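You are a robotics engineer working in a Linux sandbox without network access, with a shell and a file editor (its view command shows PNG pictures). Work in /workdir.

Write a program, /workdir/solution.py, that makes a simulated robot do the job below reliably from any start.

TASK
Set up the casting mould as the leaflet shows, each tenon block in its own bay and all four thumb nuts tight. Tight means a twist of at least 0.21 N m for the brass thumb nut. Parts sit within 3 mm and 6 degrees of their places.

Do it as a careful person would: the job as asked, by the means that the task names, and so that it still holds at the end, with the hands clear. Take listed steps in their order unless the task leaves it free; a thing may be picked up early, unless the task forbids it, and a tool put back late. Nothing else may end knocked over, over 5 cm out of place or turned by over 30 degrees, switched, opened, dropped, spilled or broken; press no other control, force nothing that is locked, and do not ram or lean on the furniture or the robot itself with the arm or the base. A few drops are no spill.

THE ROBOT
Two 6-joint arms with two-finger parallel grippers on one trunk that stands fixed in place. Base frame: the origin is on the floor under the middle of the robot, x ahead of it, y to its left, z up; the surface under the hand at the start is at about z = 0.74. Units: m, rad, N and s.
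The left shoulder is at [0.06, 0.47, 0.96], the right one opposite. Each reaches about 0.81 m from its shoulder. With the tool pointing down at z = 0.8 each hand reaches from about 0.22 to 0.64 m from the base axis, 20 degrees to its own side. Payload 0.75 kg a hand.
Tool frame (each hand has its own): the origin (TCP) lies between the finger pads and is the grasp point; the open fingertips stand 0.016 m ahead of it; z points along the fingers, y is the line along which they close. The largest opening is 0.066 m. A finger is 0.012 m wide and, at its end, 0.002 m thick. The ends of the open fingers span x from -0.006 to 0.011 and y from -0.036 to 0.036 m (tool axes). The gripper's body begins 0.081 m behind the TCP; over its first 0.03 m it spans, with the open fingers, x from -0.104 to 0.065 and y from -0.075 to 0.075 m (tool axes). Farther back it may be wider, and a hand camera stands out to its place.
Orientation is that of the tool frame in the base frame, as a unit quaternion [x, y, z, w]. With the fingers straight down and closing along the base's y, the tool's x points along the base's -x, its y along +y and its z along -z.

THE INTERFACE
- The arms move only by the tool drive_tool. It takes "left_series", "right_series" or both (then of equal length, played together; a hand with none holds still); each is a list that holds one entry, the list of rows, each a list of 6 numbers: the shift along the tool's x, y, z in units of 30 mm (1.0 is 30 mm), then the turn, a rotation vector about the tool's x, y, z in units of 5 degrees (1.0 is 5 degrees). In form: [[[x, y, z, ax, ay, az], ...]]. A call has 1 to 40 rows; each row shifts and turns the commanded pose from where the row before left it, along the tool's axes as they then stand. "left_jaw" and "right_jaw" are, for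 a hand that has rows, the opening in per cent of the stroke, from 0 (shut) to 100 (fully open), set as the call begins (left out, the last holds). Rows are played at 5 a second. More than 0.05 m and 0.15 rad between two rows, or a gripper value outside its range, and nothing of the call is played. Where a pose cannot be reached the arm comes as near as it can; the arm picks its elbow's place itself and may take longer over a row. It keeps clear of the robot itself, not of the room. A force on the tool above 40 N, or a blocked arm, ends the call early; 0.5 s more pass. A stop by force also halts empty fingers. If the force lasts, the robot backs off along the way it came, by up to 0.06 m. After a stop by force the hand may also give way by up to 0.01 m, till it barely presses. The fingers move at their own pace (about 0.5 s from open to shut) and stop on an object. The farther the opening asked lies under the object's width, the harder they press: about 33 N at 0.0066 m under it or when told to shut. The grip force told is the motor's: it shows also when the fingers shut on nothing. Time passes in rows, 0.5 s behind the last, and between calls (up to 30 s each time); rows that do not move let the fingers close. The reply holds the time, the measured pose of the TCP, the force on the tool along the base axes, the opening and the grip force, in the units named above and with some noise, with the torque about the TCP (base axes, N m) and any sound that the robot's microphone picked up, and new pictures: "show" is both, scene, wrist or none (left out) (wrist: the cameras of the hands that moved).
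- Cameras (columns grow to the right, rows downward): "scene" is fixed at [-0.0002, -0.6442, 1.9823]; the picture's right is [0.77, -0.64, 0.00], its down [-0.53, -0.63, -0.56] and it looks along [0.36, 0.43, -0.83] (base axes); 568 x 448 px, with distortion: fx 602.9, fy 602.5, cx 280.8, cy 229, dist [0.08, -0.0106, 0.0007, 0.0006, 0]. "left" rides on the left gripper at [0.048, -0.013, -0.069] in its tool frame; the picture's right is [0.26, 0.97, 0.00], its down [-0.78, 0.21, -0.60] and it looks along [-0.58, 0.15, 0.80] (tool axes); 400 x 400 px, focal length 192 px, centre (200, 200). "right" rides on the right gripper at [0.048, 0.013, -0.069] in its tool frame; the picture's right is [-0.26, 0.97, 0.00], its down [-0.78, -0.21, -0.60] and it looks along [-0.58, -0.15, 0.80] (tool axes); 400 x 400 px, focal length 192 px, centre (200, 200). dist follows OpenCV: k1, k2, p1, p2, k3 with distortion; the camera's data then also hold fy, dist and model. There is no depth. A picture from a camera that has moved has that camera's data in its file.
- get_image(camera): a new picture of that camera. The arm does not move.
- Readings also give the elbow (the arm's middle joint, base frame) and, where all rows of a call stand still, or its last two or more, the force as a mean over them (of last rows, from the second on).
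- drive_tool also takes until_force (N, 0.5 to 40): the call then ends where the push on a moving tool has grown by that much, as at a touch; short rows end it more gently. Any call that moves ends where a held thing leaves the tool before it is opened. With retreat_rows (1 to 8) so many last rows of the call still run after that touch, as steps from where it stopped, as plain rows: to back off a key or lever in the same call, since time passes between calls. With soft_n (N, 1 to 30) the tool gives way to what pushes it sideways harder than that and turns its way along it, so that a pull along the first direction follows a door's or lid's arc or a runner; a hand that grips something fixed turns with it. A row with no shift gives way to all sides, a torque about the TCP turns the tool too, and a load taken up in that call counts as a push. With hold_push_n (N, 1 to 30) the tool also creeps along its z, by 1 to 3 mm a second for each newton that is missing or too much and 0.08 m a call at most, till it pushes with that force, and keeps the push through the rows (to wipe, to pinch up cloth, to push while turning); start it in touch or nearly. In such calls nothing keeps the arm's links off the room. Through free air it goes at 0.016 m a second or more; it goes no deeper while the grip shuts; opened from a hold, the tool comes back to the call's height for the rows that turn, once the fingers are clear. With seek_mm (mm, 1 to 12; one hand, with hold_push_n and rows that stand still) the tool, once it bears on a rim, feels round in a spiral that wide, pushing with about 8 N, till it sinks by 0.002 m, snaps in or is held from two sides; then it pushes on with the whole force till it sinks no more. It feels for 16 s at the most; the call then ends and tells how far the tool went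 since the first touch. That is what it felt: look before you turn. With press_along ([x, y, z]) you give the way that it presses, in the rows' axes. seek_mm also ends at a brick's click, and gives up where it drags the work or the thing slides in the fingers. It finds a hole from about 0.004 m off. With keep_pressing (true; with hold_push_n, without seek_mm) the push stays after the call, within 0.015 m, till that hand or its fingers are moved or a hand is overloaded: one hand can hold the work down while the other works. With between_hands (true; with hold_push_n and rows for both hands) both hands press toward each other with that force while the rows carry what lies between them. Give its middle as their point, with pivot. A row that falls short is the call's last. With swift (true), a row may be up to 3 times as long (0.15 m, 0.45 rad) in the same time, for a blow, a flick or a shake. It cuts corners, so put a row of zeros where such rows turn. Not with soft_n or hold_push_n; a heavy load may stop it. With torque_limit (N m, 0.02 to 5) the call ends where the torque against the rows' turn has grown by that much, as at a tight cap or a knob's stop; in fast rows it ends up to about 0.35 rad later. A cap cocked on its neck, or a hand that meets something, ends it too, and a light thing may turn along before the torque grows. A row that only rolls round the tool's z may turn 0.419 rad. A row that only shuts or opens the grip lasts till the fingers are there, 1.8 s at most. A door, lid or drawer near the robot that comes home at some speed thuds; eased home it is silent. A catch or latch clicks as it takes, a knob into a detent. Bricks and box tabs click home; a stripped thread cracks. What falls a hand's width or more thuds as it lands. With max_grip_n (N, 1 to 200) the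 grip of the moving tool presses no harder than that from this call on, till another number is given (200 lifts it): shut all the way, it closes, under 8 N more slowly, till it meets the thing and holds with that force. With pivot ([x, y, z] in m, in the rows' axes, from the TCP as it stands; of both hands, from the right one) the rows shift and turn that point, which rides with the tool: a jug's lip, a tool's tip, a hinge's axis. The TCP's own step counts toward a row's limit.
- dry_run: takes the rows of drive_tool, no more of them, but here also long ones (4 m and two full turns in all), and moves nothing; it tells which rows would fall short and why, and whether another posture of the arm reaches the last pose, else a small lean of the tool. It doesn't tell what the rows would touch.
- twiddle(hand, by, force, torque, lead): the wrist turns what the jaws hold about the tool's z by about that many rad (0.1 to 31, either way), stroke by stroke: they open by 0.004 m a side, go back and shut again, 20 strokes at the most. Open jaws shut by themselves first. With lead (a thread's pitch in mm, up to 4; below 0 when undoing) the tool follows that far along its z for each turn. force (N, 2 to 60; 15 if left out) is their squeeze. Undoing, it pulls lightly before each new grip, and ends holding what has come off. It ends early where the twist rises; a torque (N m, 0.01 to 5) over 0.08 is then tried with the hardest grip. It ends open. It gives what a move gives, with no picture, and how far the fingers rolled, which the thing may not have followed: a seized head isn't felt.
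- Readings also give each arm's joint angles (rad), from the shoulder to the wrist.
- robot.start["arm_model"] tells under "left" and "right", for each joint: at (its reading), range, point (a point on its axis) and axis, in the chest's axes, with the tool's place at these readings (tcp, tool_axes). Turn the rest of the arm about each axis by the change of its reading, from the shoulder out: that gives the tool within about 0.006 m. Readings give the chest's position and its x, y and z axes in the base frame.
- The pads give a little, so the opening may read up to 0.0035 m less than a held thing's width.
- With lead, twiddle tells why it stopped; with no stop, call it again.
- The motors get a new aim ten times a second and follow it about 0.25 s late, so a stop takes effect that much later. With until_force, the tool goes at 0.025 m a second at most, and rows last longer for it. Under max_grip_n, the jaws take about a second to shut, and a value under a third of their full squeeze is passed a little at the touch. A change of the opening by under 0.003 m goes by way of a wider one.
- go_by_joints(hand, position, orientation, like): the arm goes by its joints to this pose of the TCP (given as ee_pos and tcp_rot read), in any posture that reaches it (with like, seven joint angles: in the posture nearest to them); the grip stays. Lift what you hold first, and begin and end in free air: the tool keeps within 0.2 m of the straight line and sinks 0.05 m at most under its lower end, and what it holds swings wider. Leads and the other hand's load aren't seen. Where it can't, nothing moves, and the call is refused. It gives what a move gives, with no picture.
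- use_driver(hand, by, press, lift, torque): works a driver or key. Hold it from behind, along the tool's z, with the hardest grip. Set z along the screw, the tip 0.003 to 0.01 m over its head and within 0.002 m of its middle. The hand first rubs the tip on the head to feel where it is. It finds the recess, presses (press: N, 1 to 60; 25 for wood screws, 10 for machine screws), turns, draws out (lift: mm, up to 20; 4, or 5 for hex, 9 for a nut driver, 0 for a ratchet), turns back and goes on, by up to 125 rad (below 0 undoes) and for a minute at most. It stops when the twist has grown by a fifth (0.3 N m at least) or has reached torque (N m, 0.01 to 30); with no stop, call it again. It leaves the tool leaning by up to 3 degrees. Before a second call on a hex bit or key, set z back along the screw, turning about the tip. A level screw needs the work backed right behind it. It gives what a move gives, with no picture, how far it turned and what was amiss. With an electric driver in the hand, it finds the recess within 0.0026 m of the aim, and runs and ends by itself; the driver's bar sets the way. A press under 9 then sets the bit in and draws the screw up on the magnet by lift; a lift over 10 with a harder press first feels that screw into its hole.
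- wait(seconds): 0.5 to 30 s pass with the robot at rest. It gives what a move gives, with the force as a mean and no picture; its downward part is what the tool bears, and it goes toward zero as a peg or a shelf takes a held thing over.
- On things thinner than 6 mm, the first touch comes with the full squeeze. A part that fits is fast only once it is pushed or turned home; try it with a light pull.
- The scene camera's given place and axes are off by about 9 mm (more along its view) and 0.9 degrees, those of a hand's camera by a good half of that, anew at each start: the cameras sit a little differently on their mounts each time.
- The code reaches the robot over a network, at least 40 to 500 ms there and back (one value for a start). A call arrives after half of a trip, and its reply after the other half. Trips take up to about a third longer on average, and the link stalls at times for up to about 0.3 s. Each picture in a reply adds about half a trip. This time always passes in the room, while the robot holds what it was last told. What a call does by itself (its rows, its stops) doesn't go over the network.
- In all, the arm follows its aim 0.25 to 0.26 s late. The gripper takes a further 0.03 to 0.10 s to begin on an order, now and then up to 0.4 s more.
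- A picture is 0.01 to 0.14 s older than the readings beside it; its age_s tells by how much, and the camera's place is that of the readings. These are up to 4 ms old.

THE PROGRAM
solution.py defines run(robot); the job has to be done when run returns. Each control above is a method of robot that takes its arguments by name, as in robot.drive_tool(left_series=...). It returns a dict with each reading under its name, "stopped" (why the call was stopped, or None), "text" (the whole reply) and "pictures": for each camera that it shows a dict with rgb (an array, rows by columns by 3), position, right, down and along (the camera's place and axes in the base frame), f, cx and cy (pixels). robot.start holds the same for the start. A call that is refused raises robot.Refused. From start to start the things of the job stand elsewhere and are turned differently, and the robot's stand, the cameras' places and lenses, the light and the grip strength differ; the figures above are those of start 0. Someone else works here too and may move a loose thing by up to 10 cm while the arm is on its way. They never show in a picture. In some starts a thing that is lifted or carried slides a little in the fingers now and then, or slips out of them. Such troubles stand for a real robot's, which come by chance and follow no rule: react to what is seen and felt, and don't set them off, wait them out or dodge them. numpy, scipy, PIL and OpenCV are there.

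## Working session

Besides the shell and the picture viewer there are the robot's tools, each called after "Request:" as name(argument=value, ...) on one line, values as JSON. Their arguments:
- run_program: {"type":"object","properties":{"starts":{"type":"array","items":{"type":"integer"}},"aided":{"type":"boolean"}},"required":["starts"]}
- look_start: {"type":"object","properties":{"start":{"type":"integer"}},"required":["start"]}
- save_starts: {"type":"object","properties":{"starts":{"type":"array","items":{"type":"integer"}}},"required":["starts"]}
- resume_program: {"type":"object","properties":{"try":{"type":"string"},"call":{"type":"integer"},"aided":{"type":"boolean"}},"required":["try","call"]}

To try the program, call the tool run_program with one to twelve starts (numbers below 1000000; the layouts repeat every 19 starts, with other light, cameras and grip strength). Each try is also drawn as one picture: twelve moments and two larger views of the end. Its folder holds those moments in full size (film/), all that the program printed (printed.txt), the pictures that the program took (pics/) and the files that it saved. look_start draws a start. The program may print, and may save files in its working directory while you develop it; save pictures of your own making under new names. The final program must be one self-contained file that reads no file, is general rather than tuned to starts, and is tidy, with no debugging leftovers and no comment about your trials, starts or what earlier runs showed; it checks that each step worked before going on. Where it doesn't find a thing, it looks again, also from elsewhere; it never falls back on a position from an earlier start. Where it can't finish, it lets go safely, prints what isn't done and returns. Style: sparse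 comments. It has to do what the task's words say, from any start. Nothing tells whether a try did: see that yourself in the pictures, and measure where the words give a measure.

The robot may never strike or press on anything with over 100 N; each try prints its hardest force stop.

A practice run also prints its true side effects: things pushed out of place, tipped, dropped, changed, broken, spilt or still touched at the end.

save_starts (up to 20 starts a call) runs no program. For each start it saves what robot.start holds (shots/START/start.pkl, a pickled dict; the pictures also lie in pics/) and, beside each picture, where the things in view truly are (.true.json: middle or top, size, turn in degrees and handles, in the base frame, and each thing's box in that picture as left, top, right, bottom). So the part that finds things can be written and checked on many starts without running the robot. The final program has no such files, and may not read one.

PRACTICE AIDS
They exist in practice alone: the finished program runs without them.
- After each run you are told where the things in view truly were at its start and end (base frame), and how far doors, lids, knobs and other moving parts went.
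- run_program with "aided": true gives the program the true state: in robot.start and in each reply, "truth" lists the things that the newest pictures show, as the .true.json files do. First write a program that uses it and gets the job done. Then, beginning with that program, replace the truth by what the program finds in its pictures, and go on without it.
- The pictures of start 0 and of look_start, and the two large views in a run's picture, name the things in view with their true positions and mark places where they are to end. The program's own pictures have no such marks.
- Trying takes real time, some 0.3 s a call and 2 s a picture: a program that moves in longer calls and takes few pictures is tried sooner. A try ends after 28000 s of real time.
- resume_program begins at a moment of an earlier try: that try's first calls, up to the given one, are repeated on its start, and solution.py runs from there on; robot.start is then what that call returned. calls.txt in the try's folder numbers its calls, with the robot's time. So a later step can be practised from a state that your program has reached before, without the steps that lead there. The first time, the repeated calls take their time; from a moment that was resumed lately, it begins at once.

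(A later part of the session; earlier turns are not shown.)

```bash
cd /workdir; cat src/a_base.py src/b_shapes.py src/d_parts.py
```

```text
"""Set up the casting mould: tenon blocks, end walls, bay walls, clamp bars, washers and thumb nuts."""
import collections
import contextlib
import itertools

import cv2
import numpy as np
from scipy.linalg import block_diag
from scipy.spatial import ConvexHull
from scipy.spatial.transform import Rotation

MM = 1e-3
DEG = np.pi / 180
UP = np.array([0.0, 0.0, 1.0])
norm = np.linalg.norm
RANDOM = np.random.default_rng(0)


# ---------------------------------------------------------------- poses

def rot_x(a):
    c, s = np.cos(a), np.sin(a)
    return np.array([[1, 0, 0], [0, c, -s], [0, s, c]])


def rot_y(a):
    c, s = np.cos(a), np.sin(a)
    return np.array([[c, 0, s], [0, 1, 0], [-s, 0, c]])


def rot_z(a):
    c, s = np.cos(a), np.sin(a)
    return np.array([[c, -s, 0], [s, c, 0], [0, 0, 1]])


def rot(vector):
    return cv2.Rodrigues(np.array(vector, float))[0]


def rotvec(R):
    return Rotation.from_matrix(R).as_rotvec()


def pose(p=(0, 0, 0), R=None):
    T = np.eye(4)
    T[:3, 3] = p
    if R is not None:
        T[:3, :3] = R
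    return T


def inv(T):
    return pose(-T[:3, :3].T @ T[:3, 3], T[:3, :3].T)


def apply(T, points):
    return np.asarray(points) @ T[:3, :3].T + T[:3, 3]


def nudged(T, d):
    """T shifted by d[:3] and turned about its own origin by d[3:], both along the outer axes."""
    return pose(T[:3, 3] + d[:3], rot(d[3:]) @ T[:3, :3])


def shifted(T, d):
    return pose(T[:3, 3] + d, T[:3, :3])


def gap(A, B):
    """The nudge that takes A to B."""
    return np.r_[B[:3, 3] - A[:3, 3], rotvec(B[:3, :3] @ A[:3, :3].T)]


def unit(v):
    return v / np.maximum(norm(v, axis=-1, keepdims=True), 1e-12)


def yaw_of(T):
    return np.arctan2(T[1, 0], T[0, 0])


def tilt_of(T):
    return np.arccos(np.clip(T[2, 2], -1, 1))


def wrap(a, period=2 * np.pi):
    return (a + period / 2) % period - period / 2


def spread(shift, turn):
    """Covariance of a nudge from its standard deviations in mm and degrees."""
    return np.diag(np.r_[np.broadcast_to(shift, 3) * MM, np.broadcast_to(turn, 3) * DEG] ** 2)


# ---------------------------------------------------------------- solids

COLOURS = {
    'none': (100, 100, 100), 'table': (108, 80, 64), 'tray': (165, 135, 88), 'plate': (72, 74, 79),
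    'white': (200, 198, 192), 'yellow': (200, 155, 35), 'alu': (148, 150, 152), 'red': (175, 62, 54),
    'green': (72, 115, 68), 'blue': (62, 88, 160), 'brass': (160, 120, 42), 'black': (28, 28, 28),
    'shank': (55, 50, 46), 'steel': (140, 135, 130), 'paper': (190, 186, 178)}
MATERIAL = {name: k for k, name in enumerate(COLOURS)}
LOG_COLOUR = np.log(np.array(list(COLOURS.values()), float) + 12)
CORNERS = np.array(list(itertools.product((-1, 1), repeat=3)))
BOX_EDGES = [(i, j) for i in range(8) for j in range(i) if (CORNERS[i] != CORNERS[j]).sum() == 1]


class Shape:
    """Boxes, upright cylinders and convex hulls in one frame, with the lines that show in a picture.

    `grain` is the width in mm of any stripes on the surface."""

    def __init__(self, grain=0.0):
        self.boxes, self.cylinders, self.hulls, self.grain = [], [], [], grain * MM
        self.lines, self.rings = [], []
        self.low, self.high = np.full(3, np.inf), np.full(3, -np.inf)

    def grow(self, points):
        self.low, self.high = np.minimum(self.low, points.min(0)), np.maximum(self.high, points.max(0))

    def box(self, centre, size, material, weight=1.0, R=np.eye(3)):
        centre, half = np.array(centre) * MM, np.array(size) * MM / 2
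        self.boxes.append((centre, R, half, MATERIAL[material]))
        corners = centre + (CORNERS * half) @ R.T
        self.grow(corners)
        if weight:
            self.lines += [(corners[i], corners[j], weight, 0) for i, j in BOX_EDGES]
        return self

    def span(self, x, y, z, material, weight=1.0):
        ends = np.array([x, y, z], float)
        return self.box(ends.mean(1), np.abs(ends[:, 1] - ends[:, 0]), material, weight)

    def cylinder(self, xy, z, diameter, material, weight=1.0, rims=(1, 1)):
        centre = np.array([*xy, (z[0] + z[1]) / 2]) * MM
        self.cylinders.append((centre, diameter * MM / 2, (z[1] - z[0]) * MM / 2, MATERIAL[material], weight))
        self.grow(centre + CORNERS * [diameter, diameter, z[1] - z[0]] * MM / 2)
        for level, share in zip(z, rims):
            if weight * share:
                self.rings.append((np.array([*xy, level]) * MM, diameter * MM / 2, weight * share, 0))
        return self

    def hole(self, xy, levels, diameter, weight=1.0):
        self.rings += [(np.array([*xy, z]) * MM, diameter * MM / 2, weight, 1) for z in levels]
        return self

    def recess(self, xy, z, size, weight=1.0):
        corners = [np.array([xy[0] + a * size[0] / 2, xy[1] + b * size[1] / 2, z]) * MM
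                   for a, b in ((-1, -1), (1, -1), (1, 1), (-1, 1))]
        self.lines += [(corners[k - 1], corners[k], weight, 1) for k in range(4)]
        return self

    def hull(self, points, material):
        points = np.array(points) * MM
        self.grow(points)
        self.hulls.append((np.unique(ConvexHull(points).equations.round(9), axis=0), MATERIAL[material]))
        return self


class Body:
    def __init__(self, shape, T=None):
        self.shape, self.T = shape, np.eye(4) if T is None else T


def cast(bodies, origin, rays):
    """First hit of each ray: its parameter, the material, the surface normal and the body's index."""
    count = len(rays)
    depth, material = np.full(count, np.inf), np.zeros(count, int)
    normal, owner = np.zeros((count, 3)), np.full(count, -1)

    def slab(o, d, half):
        middle, width = -o[:, None] / d, half[:, None] / np.abs(d)
        return middle - width, (middle + width).min(0)

    def keep(near, far, normals, stuff, axes):
        hit = np.flatnonzero((near <= far) & (near > 1e-4) & (near < depth[some]))
        if len(hit):
            ray = some[hit]
            depth[ray], material[ray], owner[ray], normal[ray] = near[hit], stuff, index, normals(hit) @ axes.T

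    with np.errstate(all='ignore'):
        for index, body in enumerate(bodies):
            R, shape = body.T[:3, :3], body.shape
            o, d = (origin - body.T[:3, 3]) @ R, R.T @ rays.T + 1e-12
            enter, far = slab(o - (shape.low + shape.high) / 2, d, (shape.high - shape.low) / 2 + 1e-5)
            some = np.flatnonzero((enter.max(0) <= far) & (far > 0))
            if not len(some):
                continue
            d = d[:, some]
            for centre, axes, half, stuff in shape.boxes:
                way = axes.T @ d
                enter, far = slab((o - centre) @ axes, way, half)
                keep(enter.max(0), far, lambda h: -np.sign(way[:, h].T) * np.eye(3)[enter[:, h].argmax(0)],
                     stuff, R @ axes)
            for centre, radius, half, stuff, _ in shape.cylinders:
                e = o - centre
                a, b = d[0] ** 2 + d[1] ** 2, e[0] * d[0] + e[1] * d[1]
                root = np.sqrt(b * b - a * (e[0] ** 2 + e[1] ** 2 - radius ** 2))
                side, cap = (-b - root) / a, -e[2] / d[2] - half / np.abs(d[2])
                far = np.minimum((-b + root) / a, -e[2] / d[2] + half / np.abs(d[2]))
                keep(np.maximum(side, cap), far,
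                     lambda h: np.where((side[h] > cap[h])[:, None],
                                        (e + d[:, h].T * side[h, None]) * [1, 1, 0] / radius,
                                        -np.sign(d[2, h])[:, None] * UP), stuff, R)
            for planes, stuff in shape.hulls:
                rate = planes[:, :3] @ d
                t = -(planes[:, :3] @ o + planes[:, 3])[:, None] / rate
                enter = np.where(rate < 0, t, -np.inf)
                keep(enter.max(0), np.where(rate > 0, t, np.inf).min(0),
                     lambda h: planes[enter[:, h].argmax(0), :3], stuff, R)
    return depth, material, normal, owner


def outside(excess):
    """Signed distance from a solid, given how far a point lies beyond its half sizes."""
    return norm(excess.clip(0), axis=-1) + excess.max(-1).clip(max=0)


def clearance(points, bodies, most=0.03):
    """Least signed distance between the points and the bodies, up to `most`."""
    points = points.reshape(-1, 3)
    if not len(points) or not bodies:
        return most
    low, high, T = points.min(0), points.max(0), np.array([body.T for body in bodies])
    middles = np.einsum('ni,nij->nj', (low + high) / 2 - T[:, :3, 3], T[:, :3, :3])
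    reaches = (high - low) / 2 @ np.abs(T[:, :3, :3]) + max(most, 0)
    near = (middles + reaches > [body.shape.low for body in bodies]) & (middles - reaches < [body.shape.high for body in bodies])
    for body in itertools.compress(bodies, near.all(1)):
        shape = body.shape
        local = (points - body.T[:3, 3]) @ body.T[:3, :3]
        local = local[((local > shape.low - max(most, 0)) & (local < shape.high + max(most, 0))).all(1)]
        if len(local):
            for centre, axes, half, _ in shape.boxes:
                most = min(most, outside(np.abs((local - centre) @ axes) - half).min())
            for centre, radius, half, _, _ in shape.cylinders:
                e = local - centre
                most = min(most, outside(np.column_stack([np.hypot(e[:, 0], e[:, 1]) - radius,
                                                          np.abs(e[:, 2]) - half])).min())
            for planes, _ in shape.hulls:
                most = min(most, (local @ planes[:, :3].T + planes[:, 3]).max(1).min())
    return most


def level_under(point, bodies):
    """Height of the first surface below a point."""
    return point[2] - cast(bodies, point, -UP[None])[0][0]


# ---------------------------------------------------------------- the mould and its parts
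# The working frame has its origin on the tray under the middle of the base plate as it first lies, with its axes.

TABLE_Z, TRAY_HEIGHT = -12 * MM, 0.752
PLATE_TOP, RECESS_FLOOR, WALL_TOP, STUD_TOP = 22, 17, 64, 100
# Heights of a nut's middle where it rests on the start of the thread, and where it bears on its washer.
NUT_START, NUT_DOWN = 100.3, 92.6
STUDS = [(x, y) for x in (96, -96) for y in (42, -42)]
SLOTS = (69, 23, -23, -69)
RACK_Y, BAY_RACK, END_RACK, BAR_RACK = 255, (-98, -53, -8, 37), (86, 133), (-149, -205)
LEAFLET_LEAN = rot_y(30 * DEG)


def furniture():
    plate = Shape().span((-112, 112), (-108, 108), (0, PLATE_TOP), 'plate')
    for y in (-83, 83):
        plate.recess((0, y), PLATE_TOP, (167.2, 17.2))
    for x in (-46, 0, 46):
        plate.recess((x, 47), PLATE_TOP, (34, 47))
    studs = [Shape().cylinder(xy, (PLATE_TOP, PLATE_TOP + 4), 15.5, 'steel', 0.4)
             .cylinder(xy, (PLATE_TOP, 76), 7.4, 'shank', 1, (0, 1))
             .cylinder(xy, (76, STUD_TOP - 0.5), 7.4, 'steel', 1, (0, 1)) for xy in STUDS]
    tray = Shape().span((-125, 165.3), (-380, 380), (-12, 0), 'tray')
    tray.span((156.7, 165.3), (-380, 380), (0, 20.2), 'tray')
    clips, rails = Shape(), Shape()
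    for x, thickness in [(x, 10) for x in BAY_RACK] + [(x, 16) for x in END_RACK]:
        for side, along in itertools.product((-1, 1), (-55, 55)):
            clips.box((x + side * (thickness / 2 + 3.5), RACK_Y + along, 5), (5, 16, 10), 'tray', 0)
    for x in (-45, 75):
        rails.span((x - 6, x + 6), (-222, -132), (0, 10), 'tray', 0)
    leaflet = Shape().box(LEAFLET_LEAN @ [1, 0, 149], (2, 421, 298), 'paper', 1, LEAFLET_LEAN)
    leaflet.box(LEAFLET_LEAN @ [22, 0, 160], (40, 410, 240), 'paper', 0, LEAFLET_LEAN)
    leaflet.span((5, 190), (-210, 210), (-5, -1), 'paper', 0)
    table = Shape().span((-420, 400), (-740, 600), (-60, -12), 'table', 0)
    mould = np.eye(4)
    return [Body(shape) for shape in (table, tray, leaflet, clips, rails)] + [Body(shape, mould) for shape in [plate] + studs]


FURNITURE = furniture()
TABLE, TRAY, LEAFLET, CLIPS, RAILS, PLATE, *STUD_BODIES = FURNITURE
LEAFLET.T = pose((0.2, 0, -7 * MM))
LANDMARKS = [TRAY, PLATE] + STUD_BODIES


class Kind:
    """A sort of part. Its x is the long side and its z points up in the mould; sizes are in mm.

    `turns` leave it looking the same, `rests` are the other ways in which it can lie, and a round part has a
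    `profile` of radius and height, from the top down."""

    def __init__(self, name, count, hue, size, shape, turns, rests, profile=None):
        self.name, self.count, self.hue, self.shape, self.is_round = name, count, hue, shape, profile is not None
        self.half = np.array(size) * MM / 2
        self.quarter = np.sort(self.half)[1:].prod()
        self.turns, self.rests = [pose(R=R) for R in turns], [np.eye(3)] + rests
        if self.is_round:
            profile = np.array(profile) * MM
            self.skin, self.normals, self.areas = self.round_skin(profile)
            self.rim = np.array([(r * np.cos(a), r * np.sin(a), z) for a in np.arange(0, 360, 15) * DEG for r, z in profile])
        else:
            self.skin, self.normals, self.areas = self.box_skin()
            self.rim = self.half * np.vstack([np.linspace(CORNERS[i], CORNERS[j], 3 + 20 * (i ^ j == 4))
                                              for i, j in BOX_EDGES])

    def box_skin(self):
        counts = np.round(self.half / (3 * MM)).astype(int).clip(3, 14)
        ticks = [(np.arange(n) + 0.5) / n * 2 - 1 for n in counts]
        rows = []
        for axis, side in itertools.product(range(3), (-1, 1)):
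            grid = list(itertools.product(*[[side] if k == axis else ticks[k] for k in range(3)]))
            area = 4 * self.half.prod() / self.half[axis] / len(grid)
            rows += [(self.half * g, side * np.eye(3)[axis], area) for g in grid]
        return [np.array(column) for column in zip(*rows)]

    @staticmethod
    def round_skin(profile):
        line, rows = np.vstack([(0, profile[0, 1]), profile, (0, profile[-1, 1])]), []
        for start, step in zip(line, np.diff(line, axis=0)):
            for share, a in itertools.product((0.3, 0.8) if step[0] > 0 else (0.22, 0.72), np.arange(16) * np.pi / 8):
                (r, z), out, (dr, dz) = start + share * step, np.array([np.cos(a), np.sin(a), 0]), unit(step)
                rows.append((r * out + z * UP, dr * UP - dz * out, np.pi * r * norm(step) / 16))
        return [np.array(column) for column in zip(*rows)]

    def upright(self, T):
        """The equivalent pose whose z points most nearly up."""
        return max((T @ turn for turn in self.turns), key=lambda U: U[2, 2] + 1e-6 * np.trace(U[:3, :3].T @ T[:3, :3]))

    def nearest(self, T, to):
        """The equivalent pose that is turned least from another."""
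        T = max((T @ turn for turn in self.turns), key=lambda U: (U[:3, :3] * to[:3, :3]).sum(0)[2 * self.is_round:].sum())
        if self.is_round:
            between = T[:3, :3].T @ to[:3, :3]
            T = T @ pose(R=rot_z(np.arctan2(between[1, 0] - between[0, 1], between[0, 0] + between[1, 1])))
        return T

    def depth(self, R):
        """How far the part reaches below its middle."""
        return -(R[..., 2, :] @ self.rim.T).min(-1)


def kinds():
    flips, side = [np.eye(3), rot_x(np.pi), rot_y(np.pi), rot_z(np.pi)], rot_x(np.pi / 2)
    blocks = [Kind(f'{colour} tenon block', 1, colour, (45, 32, 32), Shape(3.4).box((0, 0, 0), (43.8, 30.8, 30.8), colour),
                   flips, [rot_y(np.pi / 2)]) for colour in ('red', 'green', 'blue')]
    end = Shape().span((-83, 83), (-8, 1.6), (-23, 23), 'yellow')
    cuts = [83] + [x + side * 5.5 for x in SLOTS for side in (1, -1)] + [-83]
    for ends in zip(cuts[::2], cuts[1::2]):
        end.span(ends, (1.6, 8), (-23, 23), 'yellow')
    bar = Shape().box((0, 0, 0), (220, 24, 12), 'alu').hole((96, 0), (-6, 6), 8.8).hole((-96, 0), (-6, 6), 8.8)
    washer = Shape().cylinder((0, 0), (-4.5, 4.5), 22, 'red').hole((0, 0), (-4.5, 4.5), 9)
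    nut = Shape().cylinder((0, 0), (-2, 8), 30, 'brass').cylinder((0, 0), (-8, -2), 15, 'brass').hole((0, 0), (-8, 8), 8.5)
    return blocks + [
        Kind('end wall', 2, 'gold', (166, 16, 46), end, flips[::2], [side, side.T]),
        Kind('bay wall', 4, 'pale', (161, 10, 42), Shape().box((0, 0, 0), (161, 10, 42), 'white'), flips, [side]),
        Kind('clamp bar', 2, 'pale', (220, 24, 12), bar, flips, [side]),
        Kind('washer', 4, 'red', (22, 22, 9), washer, flips[:2], [side], [(11, 4.5), (11, -4.5)]),
        Kind('thumb nut', 4, 'gold', (30, 30, 16), nut, flips[:1], [side, flips[1], rot_x(39 * DEG)],
             [(15, 8), (15, -2), (7.5, -8)])]


KINDS = kinds()
*BLOCKS, END_WALL, BAY_WALL, BAR, WASHER, NUT = KINDS


class Part(Body):
    def __init__(self, kind, T):
        super().__init__(kind.shape, T)
        self.kind, self.views, self.fit, self.racked, self.seat, self.misses = kind, [], 0.0, False, None, 0


def placed(x, y, z, yaw=0):
    return pose(np.array([x, y, z]) * MM, rot_z(yaw * DEG))


class Seat:
    """A part's place in the mould. `entry` is how far above it the part first meets its hole, slot or stud."""

    def __init__(self, kind, place, entry):
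        self.kind, self.home, self.entry, self.part = kind, place, entry * MM, None
        self.clear()

    def clear(self):
        """`stage` counts what was done to a nut: run down, and tightened."""
        if self.part:
            self.part.seat = None
        self.place, self.part, self.stage = self.home.copy(), None, 0

    @property
    def T(self):
        return PLATE.T @ self.place

    def __str__(self):
        return '{} at ({:.0f}, {:.0f}) mm on the plate'.format(self.kind.name, *self.home[:2, 3] / MM)


def leaflet_steps():
    sunk = PLATE_TOP - RECESS_FLOOR
    return [
        [Seat(kind, placed(x, 47, RECESS_FLOOR + 16, 90), sunk) for kind, x in zip(BLOCKS[::-1], (46, 0, -46))],
        [Seat(END_WALL, placed(0, y, RECESS_FLOOR + 23, yaw), sunk) for y, yaw in ((-83, 0), (83, 180))],
        [Seat(BAY_WALL, placed(x, 0, PLATE_TOP + 21, 90), RECESS_FLOOR + 46 - PLATE_TOP) for x in SLOTS],
        [Seat(BAR, placed(0, y, WALL_TOP + 6), STUD_TOP - WALL_TOP) for y in (42, -42)],
        [Seat(WASHER, placed(x, y, WALL_TOP + 16.5), STUD_TOP - WALL_TOP - 12) for x, y in STUDS],
        [Seat(NUT, placed(x, y, NUT_START), STUD_TOP + 8 - NUT_START) for x, y in STUDS]]


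RACKED = ([(BAY_WALL, placed(x, RACK_Y, 21, 90)) for x in BAY_RACK]
          + [(END_WALL, placed(x, RACK_Y, 23, 90)) for x in END_RACK]
          + [(BAR, placed(15, y, 16)) for y in BAR_RACK])


# The hand behind its fingers: rail, camera, camera housing and wrist, each with its spans in x, y, z and a pitch (mm).
HAND_BOXES = (((-20, 25), (-76, 76), (-111, -81), 11), ((25, 66), (-24, 24), (-91, -69), 7),
              ((-106, -20), (-30, 30), (-150, -94), 17), ((-55, 36), (-36, 36), (-240, -111), 24))
HAND_BULK = Shape()
for *spans, _ in HAND_BOXES:
    HAND_BULK.span(*spans, 'black', 0)
LINK = Shape().span((-50, 50), (-50, 50), (-40, 340), 'black', 0)


def finger_sections(opening):
    """Cross-sections of the finger on the +y side, from its tip back: z, half width, inner y, outer y (mm)."""
    return np.array([(16, 4.8, 0, 2), (-26, 16, 2, 21), (-48, 28, 4, 26), (-81, 22, 6, 26)]) + [0, 0, opening / 2, opening / 2]


def hand_points(opening):
    """Points all over the hand, in the tool frame, for an opening in mm."""
    sections, points = finger_sections(opening), []
    for z in np.r_[16:-10:-2.5, -10:-82:-6]:
        half, inner, outer = (np.interp(-z, -sections[:, 0], column) for column in sections.T[1:])
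        across = np.linspace(-half - np.interp(-z, (-8, 6), (0, 3.5)), half, 5)
        ring = [(x, y) for x in across for y in (inner, outer)] + [(x, (inner + outer) / 2) for x in across[::4]]
        points += [(2.5 + x, side * y, z) for x, y in ring for side in (-1, 1)]
    for x, y, z, pitch in HAND_BOXES:
        ticks = [np.linspace(*ends, int((ends[1] - ends[0]) / pitch) + 2) for ends in (x, y, z)]
        points += [p for p in itertools.product(*ticks) if p[0] in x or p[1] in y or p[2] in z]
    return np.array(points) * MM


def fingers(opening):
    """The fingers as they hide things from the hand's camera."""
    shape, sections = Shape(), finger_sections(opening)
    for side, k in itertools.product((-1, 1), range(3)):
        shape.hull([(2.5 + x, side * y, z) for z, half, inner, outer in sections[k:k + 2]
                    for x in (-half, half) for y in (inner - 0.3, outer)], 'black')
    return shape


def hand_shape(opening):
    """The whole hand, with some room to spare round its bulk."""
    shape = fingers(opening)
    for *spans, _ in HAND_BOXES:
        shape.span(*(np.array(spans) + [-6, 6]), 'black', 0)
    return shape
```

```bash
cd /workdir; cat src/c_vision.py
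```

```text
# ---------------------------------------------------------------- fitting models to pictures

EDGE_WORTH = 0.25
SLACK = 0.8 * MM


class View:
    """A picture and the camera's pose T (x right, y down, z along)."""

    def __init__(self, picture):
        self.rgb = picture['rgb'].astype(np.float32)
        self.smooth = cv2.GaussianBlur(self.rgb, (0, 0), 0.6)
        self.focus = np.array([picture['f'], picture.get('fy', picture['f'])])
        self.centre = np.array([picture['cx'], picture['cy']]) - 0.5
        self.dist = np.array(picture.get('dist', np.zeros(5)), float)
        axes = np.column_stack([picture['right'], picture['down'], picture['along']])
        self.T = pose(picture['position'], Rotation.from_matrix(axes).as_matrix())
        self.size = np.array(self.rgb.shape[1::-1])
        self.hand, self.hues, self.filtered = [], {}, {1: self.smooth}

    def project(self, points):
        local = (np.asarray(points) - self.T[:3, 3]) @ self.T[:3, :3]
        xy = local[..., :2] / np.maximum(local[..., 2:], 1e-4)
        if self.dist.any():
            k1, k2, p1, p2, k3 = self.dist
            xy = xy.clip(-1.2, 1.2)
            x, y = xy[..., 0], xy[..., 1]
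            r = x * x + y * y
            scale = 1 + r * (k1 + r * (k2 + r * k3))
            xy = np.stack([x * scale + 2 * p1 * x * y + p2 * (r + 2 * x * x),
                           y * scale + p1 * (r + 2 * y * y) + 2 * p2 * x * y], -1)
        return xy * self.focus + self.centre

    def rays(self, pixels):
        xy = (np.reshape(pixels, (-1, 2)) - self.centre) / self.focus
        if self.dist.any():
            xy = cv2.undistortPoints(xy[:, None], np.eye(3), self.dist)[:, 0]
        return np.column_stack([xy, np.ones(len(xy))]) @ self.T[:3, :3].T

    def on_level(self, pixels, z):
        rays = self.rays(pixels)
        return self.T[:3, 3] + rays * (z - self.T[2, 3]) / rays[:, 2:]

    def inside(self, pixels, border=3):
        return ((pixels > border) & (pixels < self.size - 1 - border)).all(-1)

    def colours(self, pixels, grain=1):
        """Colours at some pixels, with stripes narrower than `grain` pixels wiped out."""
        if grain not in self.filtered:
            kernel = cv2.getStructuringElement(cv2.MORPH_ELLIPSE, (grain, grain))
            self.filtered[grain] = cv2.morphologyEx(cv2.morphologyEx(self.smooth, cv2.MORPH_OPEN, kernel), cv2.MORPH_CLOSE, kernel)
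        flat = pixels.reshape(len(pixels), -1, 2).astype(np.float32)
        found = cv2.remap(self.filtered[grain], flat[..., 0], flat[..., 1], cv2.INTER_LINEAR, borderMode=cv2.BORDER_REPLICATE)
        return found.reshape(*pixels.shape[:-1], 3)


def outline(body, view, pitch):
    """Points on a body's lines, about `pitch` pixels apart: rows of point, tangent, weight, is-a-recess."""
    shape = body.shape
    eye = apply(inv(body.T), view.T[:3, 3])
    lines, rows = list(shape.lines), [np.zeros((0, 8))]
    for centre, radius, half, _, weight in shape.cylinders:
        to_eye = (eye - centre)[:2]
        if weight and norm(to_eye) > radius:
            for side in (-1, 1):
                a = np.arctan2(to_eye[1], to_eye[0]) + side * np.arccos(radius / norm(to_eye))
                point = centre + radius * np.array([np.cos(a), np.sin(a), 0])
                lines.append((point - half * UP, point + half * UP, weight, 0))
    if lines:
        a, b, weight, dark = (np.array(column) for column in zip(*lines))
        way = unit(b - a)
        first, last = ((a - eye) * way).sum(1), ((b - eye) * way).sum(1)
        foot = a - first[:, None] * way
        distance = np.maximum(norm(foot - eye, axis=1), 1e-6)
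        first, last = np.arctan2(first, distance) + 1.5 / view.focus[0], np.arctan2(last, distance) - 1.5 / view.focus[0]
        count = np.ceil((last - first) * view.focus[0] / pitch - 0.3).clip(0).astype(int)
        k = np.repeat(np.arange(len(a)), count)
        share = (np.arange(len(k)) - (np.cumsum(count) - count)[k] + 0.5) / count[k]
        points = foot[k] + way[k] * (distance[k] * np.tan(first[k] + share * (last - first)[k]))[:, None]
        rows.append(np.column_stack([points, way[k], weight[k], dark[k]]))
    for centre, radius, weight, dark in shape.rings:
        count = int(np.clip(2 * np.pi * radius * view.focus[0] / norm(centre - eye) / pitch * 1.3, 8, 80))
        a = np.arange(count) * 2 * np.pi / count
        c, s, one = np.cos(a), np.sin(a), np.ones(count)
        rows.append(np.column_stack([centre + radius * np.column_stack([c, s, 0 * c]), -s, c, 0 * c,
                                     weight * one, dark * one]))
    rows = np.vstack(rows)
    rows[:, :3], rows[:, 3:6] = apply(body.T, rows[:, :3]), rows[:, 3:6] @ body.T[:3, :3].T
    return rows


def contrast_space(log_step):
    """A step of log colour with hue weighted above brightness."""
    mean = log_step.mean(-1, keepdims=True)
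    return 0.6 * mean + 2.0 * (log_step - mean)


class Edges:
    """Visible model edge points of some bodies, and the picture's edges found across each of them."""

    def __init__(self, view, bodies, scene, pitch=5.0):
        parts = [outline(body, view, pitch) for body in bodies]
        rows = np.vstack(parts)
        index = np.repeat(np.arange(len(parts)), [len(p) for p in parts])
        eye = view.T[:3, 3]
        pixel = view.project(rows[:, :3])
        along = view.project(rows[:, :3] + 1e-4 * rows[:, 3:6]) - pixel
        depth = (rows[:, :3] - eye) @ view.T[:3, 2]
        seen = view.inside(pixel) & (depth > 0.015) & (norm(along, axis=1) > 1.5e-5 * view.focus[0] / np.abs(depth))
        rows, index, pixel, along, depth = rows[seen], index[seen], pixel[seen], unit(along[seen]), depth[seen]
        across = along @ [[0, 1], [-1, 0]]
        count = len(rows)
        offsets = np.array([-0.05, 0.05, -1.7, 1.7])[:, None, None]
        probes = view.rays(pixel + offsets * across) if count else np.zeros((0, 3))
        hit, stuff, normal, _ = cast(scene, eye, probes)
        hit, stuff, normal = hit.reshape(4, count), stuff.reshape(4, count), normal.reshape(4, count, 3)
        with np.errstate(invalid='ignore'):
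            step = np.abs(hit[0] - hit[1]) > 2 * MM
        real = (stuff[0] != stuff[1]) | ((normal[0] * normal[1]).sum(1) < 0.8) | step | (rows[:, 7] > 0)
        seen = real & (hit[:2].min(0) > depth * 0.992 - 0.3 * MM)
        black = MATERIAL['black']
        own = (stuff[:2] == black).any(0) & (np.abs(hit[:2].min(0) - depth) < 2 * MM)
        seen &= own | ~(stuff[2:] == black).any(0)
        shade = LOG_COLOUR[stuff[2:]] + np.log(0.62 + 0.38 * normal[2:, :, 2:].clip(-0.5, 1))
        expect = contrast_space(shade[1] - shade[0])
        recess = rows[:, 7] > 0
        inward = view.project(rows[:, :3] + 1e-4 * np.cross(UP, rows[:, 3:6])) - pixel
        expect[recess] = -0.12 * np.sign((inward * across).sum(1))[recess, None]
        expect[(stuff[2:] == 0).any(0)] = 0
        crowded = (stuff[:2] != stuff[2:]).any(0) | ((normal[:2] * normal[2:]).sum(2) < 0.5).any(0) & (stuff[:2] > 0).all(0)
        scale = view.focus[0] / depth[seen]
        self.view, self.grain = view, 1 + 2 * int(0.5 * bodies[0].shape.grain * scale.max(initial=0) + 0.25)
        self.slack = np.maximum(SLACK * scale, 1)[:, None]
        self.point, self.index, self.pixel = rows[seen, :3], index[seen], pixel[seen]
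        self.along, self.across, self.expect = along[seen], across[seen], expect[seen]
        self.weight = (rows[:, 6] * np.where(crowded, 0.35, 1.0))[seen]
        steps = np.eye(3)[:, None] * 1e-5
        self.slope = ((view.project(self.point + steps) - self.pixel) * self.across).sum(2).T / 1e-5

    def jacobian(self, centre):
        """Pixels that each point moves across its edge for a nudge about `centre`."""
        return np.hstack([self.slope, np.cross(self.point - centre, self.slope)])

    def search(self, reach, keep=6):
        s = np.arange(-reach - 2.5, reach + 2.6, 0.5)
        if not len(self.pixel):
            self.offset = self.score = np.zeros((0, keep))
            return self
        line = self.pixel[:, None] + s[:, None] * self.across[:, None]
        profile = sum(self.view.colours(line + t * self.along[:, None], self.grain) for t in (-1.2, 0, 1.2)) / 3
        change = norm(profile[:, 2:] - profile[:, :-2], axis=2)
        before, here, after = change[:, 2:-4], change[:, 3:-3], change[:, 4:-2]
        step = contrast_space(np.log(profile[:, 8:] + 12) - np.log(profile[:, :-8] + 12))
        size, wanted = norm(step, axis=2), norm(self.expect, axis=1)[:, None]
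        cosine = (unit(step) * unit(self.expect)[:, None]).sum(2)
        trust = (wanted / 0.35).clip(0, 1)
        match = trust * ((cosine + 0.3) / 1.3).clip(0, 1) ** 2 + (1 - trust) * (0.5 + 0.4 * cosine * (wanted > 0.05))
        strong = size ** 2 / (size ** 2 + (0.06 + 0.3 * wanted) ** 2)
        peak = (here >= before) & (here > after) & (here > 2.0) & self.view.inside(line[:, 4:-4], 1)
        score = peak * match * strong
        offset = s[4:-4] + 0.25 * (before - after) / np.minimum(before - 2 * here + after, -1e-6)
        best = np.argsort(-score, axis=1)[:, :keep]
        self.score = np.take_along_axis(score, best, 1)
        self.offset = np.where(self.score > 0, np.take_along_axis(offset, best, 1), 0)
        return self


def solve_edges(J, offset, score, weight, mean, cov, widely, starts=3):
    """The step that lays the model's edges on the picture's: step, information, mean support."""
    root = np.linalg.cholesky(cov)
    K = J @ root
    centre = np.linalg.solve(root, mean)
    size = np.sqrt(np.average((K ** 2).sum(1), weights=weight))

    def support(x, sigma):
        return score * np.exp(-0.5 * ((offset - (K @ x)[:, None]) / sigma) ** 2)

    guesses, blur = [np.zeros(len(mean))], min(size, 1.6)
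    if size > 2.0 and widely:
        blur = max(1.5, size / 7)
        cells = np.arange(-48, 48.1, 0.75)
        table = (score[..., None] * np.exp(-0.5 * ((offset[..., None] - cells) / blur) ** 2)).max(1) * weight[:, None]
        some = np.arange(len(K))[::max(1, len(K) // 400)]
        swarm = centre + 1.2 * RANDOM.standard_normal((2500, len(mean)))
        for jitter in (0.35, 0.15, 0):
            cell = ((swarm @ K[some].T + 48) / 0.75 + 0.5).astype(int).clip(0, len(cells) - 1)
            merit = table[some, cell].sum(1) / weight[some].sum() - 0.003 * ((swarm - centre) ** 2).sum(1)
            best = swarm[np.argsort(-merit)[:40]]
            swarm = np.vstack([best, np.repeat(best, 25, 0) + jitter * RANDOM.standard_normal((1000, len(mean)))])
        for x in best:
            if len(guesses) <= starts and all(np.std(K @ (x - g)) > 1.5 for g in guesses):
                guesses.append(x)
    results = []
    for x in guesses:
        for sigma in np.r_[np.geomspace(max(blur, 0.7), 0.55, 7), 0.55, 0.55]:
            share = support(x, sigma)
            share /= share.sum(1, keepdims=True) + 0.12
            w = weight * EDGE_WORTH / sigma ** 2
            info = (K.T * (w * share.sum(1))) @ K
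            x = np.linalg.solve(info + np.eye(len(x)), K.T @ (w * (share * offset).sum(1)) + centre)
        fit = support(x, 0.8).max(1)
        results.append((np.average(fit, weights=weight) - 0.003 * ((x - centre) ** 2).sum(), x, info, fit))
    _, x, info, fit = max(results, key=lambda r: r[0])
    back = np.linalg.inv(root)
    return root @ x, back.T @ info @ back, fit


def search_reach(J, cov):
    return float(np.clip(np.ceil(2.5 * np.sqrt(np.percentile(((J @ cov) * J).sum(1), 80))), 3, 45))


def locate_camera(view, scene, cov, play=1e-3, fitted=()):
    """Refine view.T against the tray and the plate, which may have slid by `play` mm with the parts fitted to it.

    Gives information and support."""
    start, plate, level = view.T.copy(), PLATE.T.copy(), np.eye(6)[[0, 1, 5]]
    held = [inv(start) @ body.T for body in view.hand]
    now = cov = block_diag(cov, level @ spread(play, 0.4 * play) @ level.T)
    for attempt in range(5):
        for part in fitted:
            part.T = part.seat.T
        edges = Edges(view, [*LANDMARKS, *fitted], scene + view.hand)
        if len(edges.point) < 25:
            PLATE.T[:] = plate
            return np.zeros((6, 6)), 0.0
        on_plate = edges.index > 0
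        edges.weight[edges.index >= len(LANDMARKS)] *= 0.25
        J = np.hstack([-edges.jacobian(view.T[:3, 3]), edges.jacobian(PLATE.T[:3, 3]) @ level.T * on_plate[:, None]])
        edges.search(search_reach(J, now))
        back = np.r_[gap(view.T, start), level @ gap(PLATE.T, plate)]
        step, info, fit = solve_edges(J, edges.offset, edges.score, edges.weight, back, cov, attempt == 0)
        view.T, PLATE.T[:] = nudged(view.T, step[:6]), nudged(PLATE.T, step[6:] @ level)
        for body, grip in zip(view.hand, held):
            body.T = view.T @ grip
        moved = np.std(J @ step)
        now = cov * min(1.0, (1.2 + 0.2 * moved) ** 2 / np.mean(((J @ cov) * J).sum(1)))
        if moved < 0.35:
            break
    if fit @ on_plate < 25:
        PLATE.T[:] = plate
    unsure = np.linalg.inv(info[6:, 6:] + np.linalg.inv(cov[6:, 6:]))
    return info[:6, :6] - info[:6, 6:] @ unsure @ info[6:, :6], float(np.average(fit, weights=edges.weight))


def locate_body(body, views, scene, cov):
    """Refine body.T against its edges in the views. Gives its covariance and the support."""
    start, now = body.T.copy(), cov
    for attempt in range(5):
        found = [Edges(view, [body], scene + view.hand, 3.0) for view in views]
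        J = np.vstack([edges.jacobian(body.T[:3, 3]) for edges in found])
        if len(J) < 8:
            body.T = start
            return cov, 0.0
        reach = min(search_reach(J, now), 24)
        found = [edges.search(reach) for edges in found]
        offset, score, weight, slack = (np.concatenate([getattr(edges, name) for edges in found])
                                        for name in ('offset', 'score', 'weight', 'slack'))
        step, info, fit = solve_edges(J / slack, offset / slack, score, weight, gap(body.T, start), cov, attempt == 0)
        body.T = nudged(body.T, step)
        moved = np.std(J @ step)
        now = cov * min(1.0, (1.2 + 0.2 * moved) ** 2 / np.mean(((J @ cov) * J).sum(1)))
        if moved < 0.3:
            break
    return np.linalg.inv(np.linalg.inv(cov) + info), float(np.average(fit, weights=weight))
```

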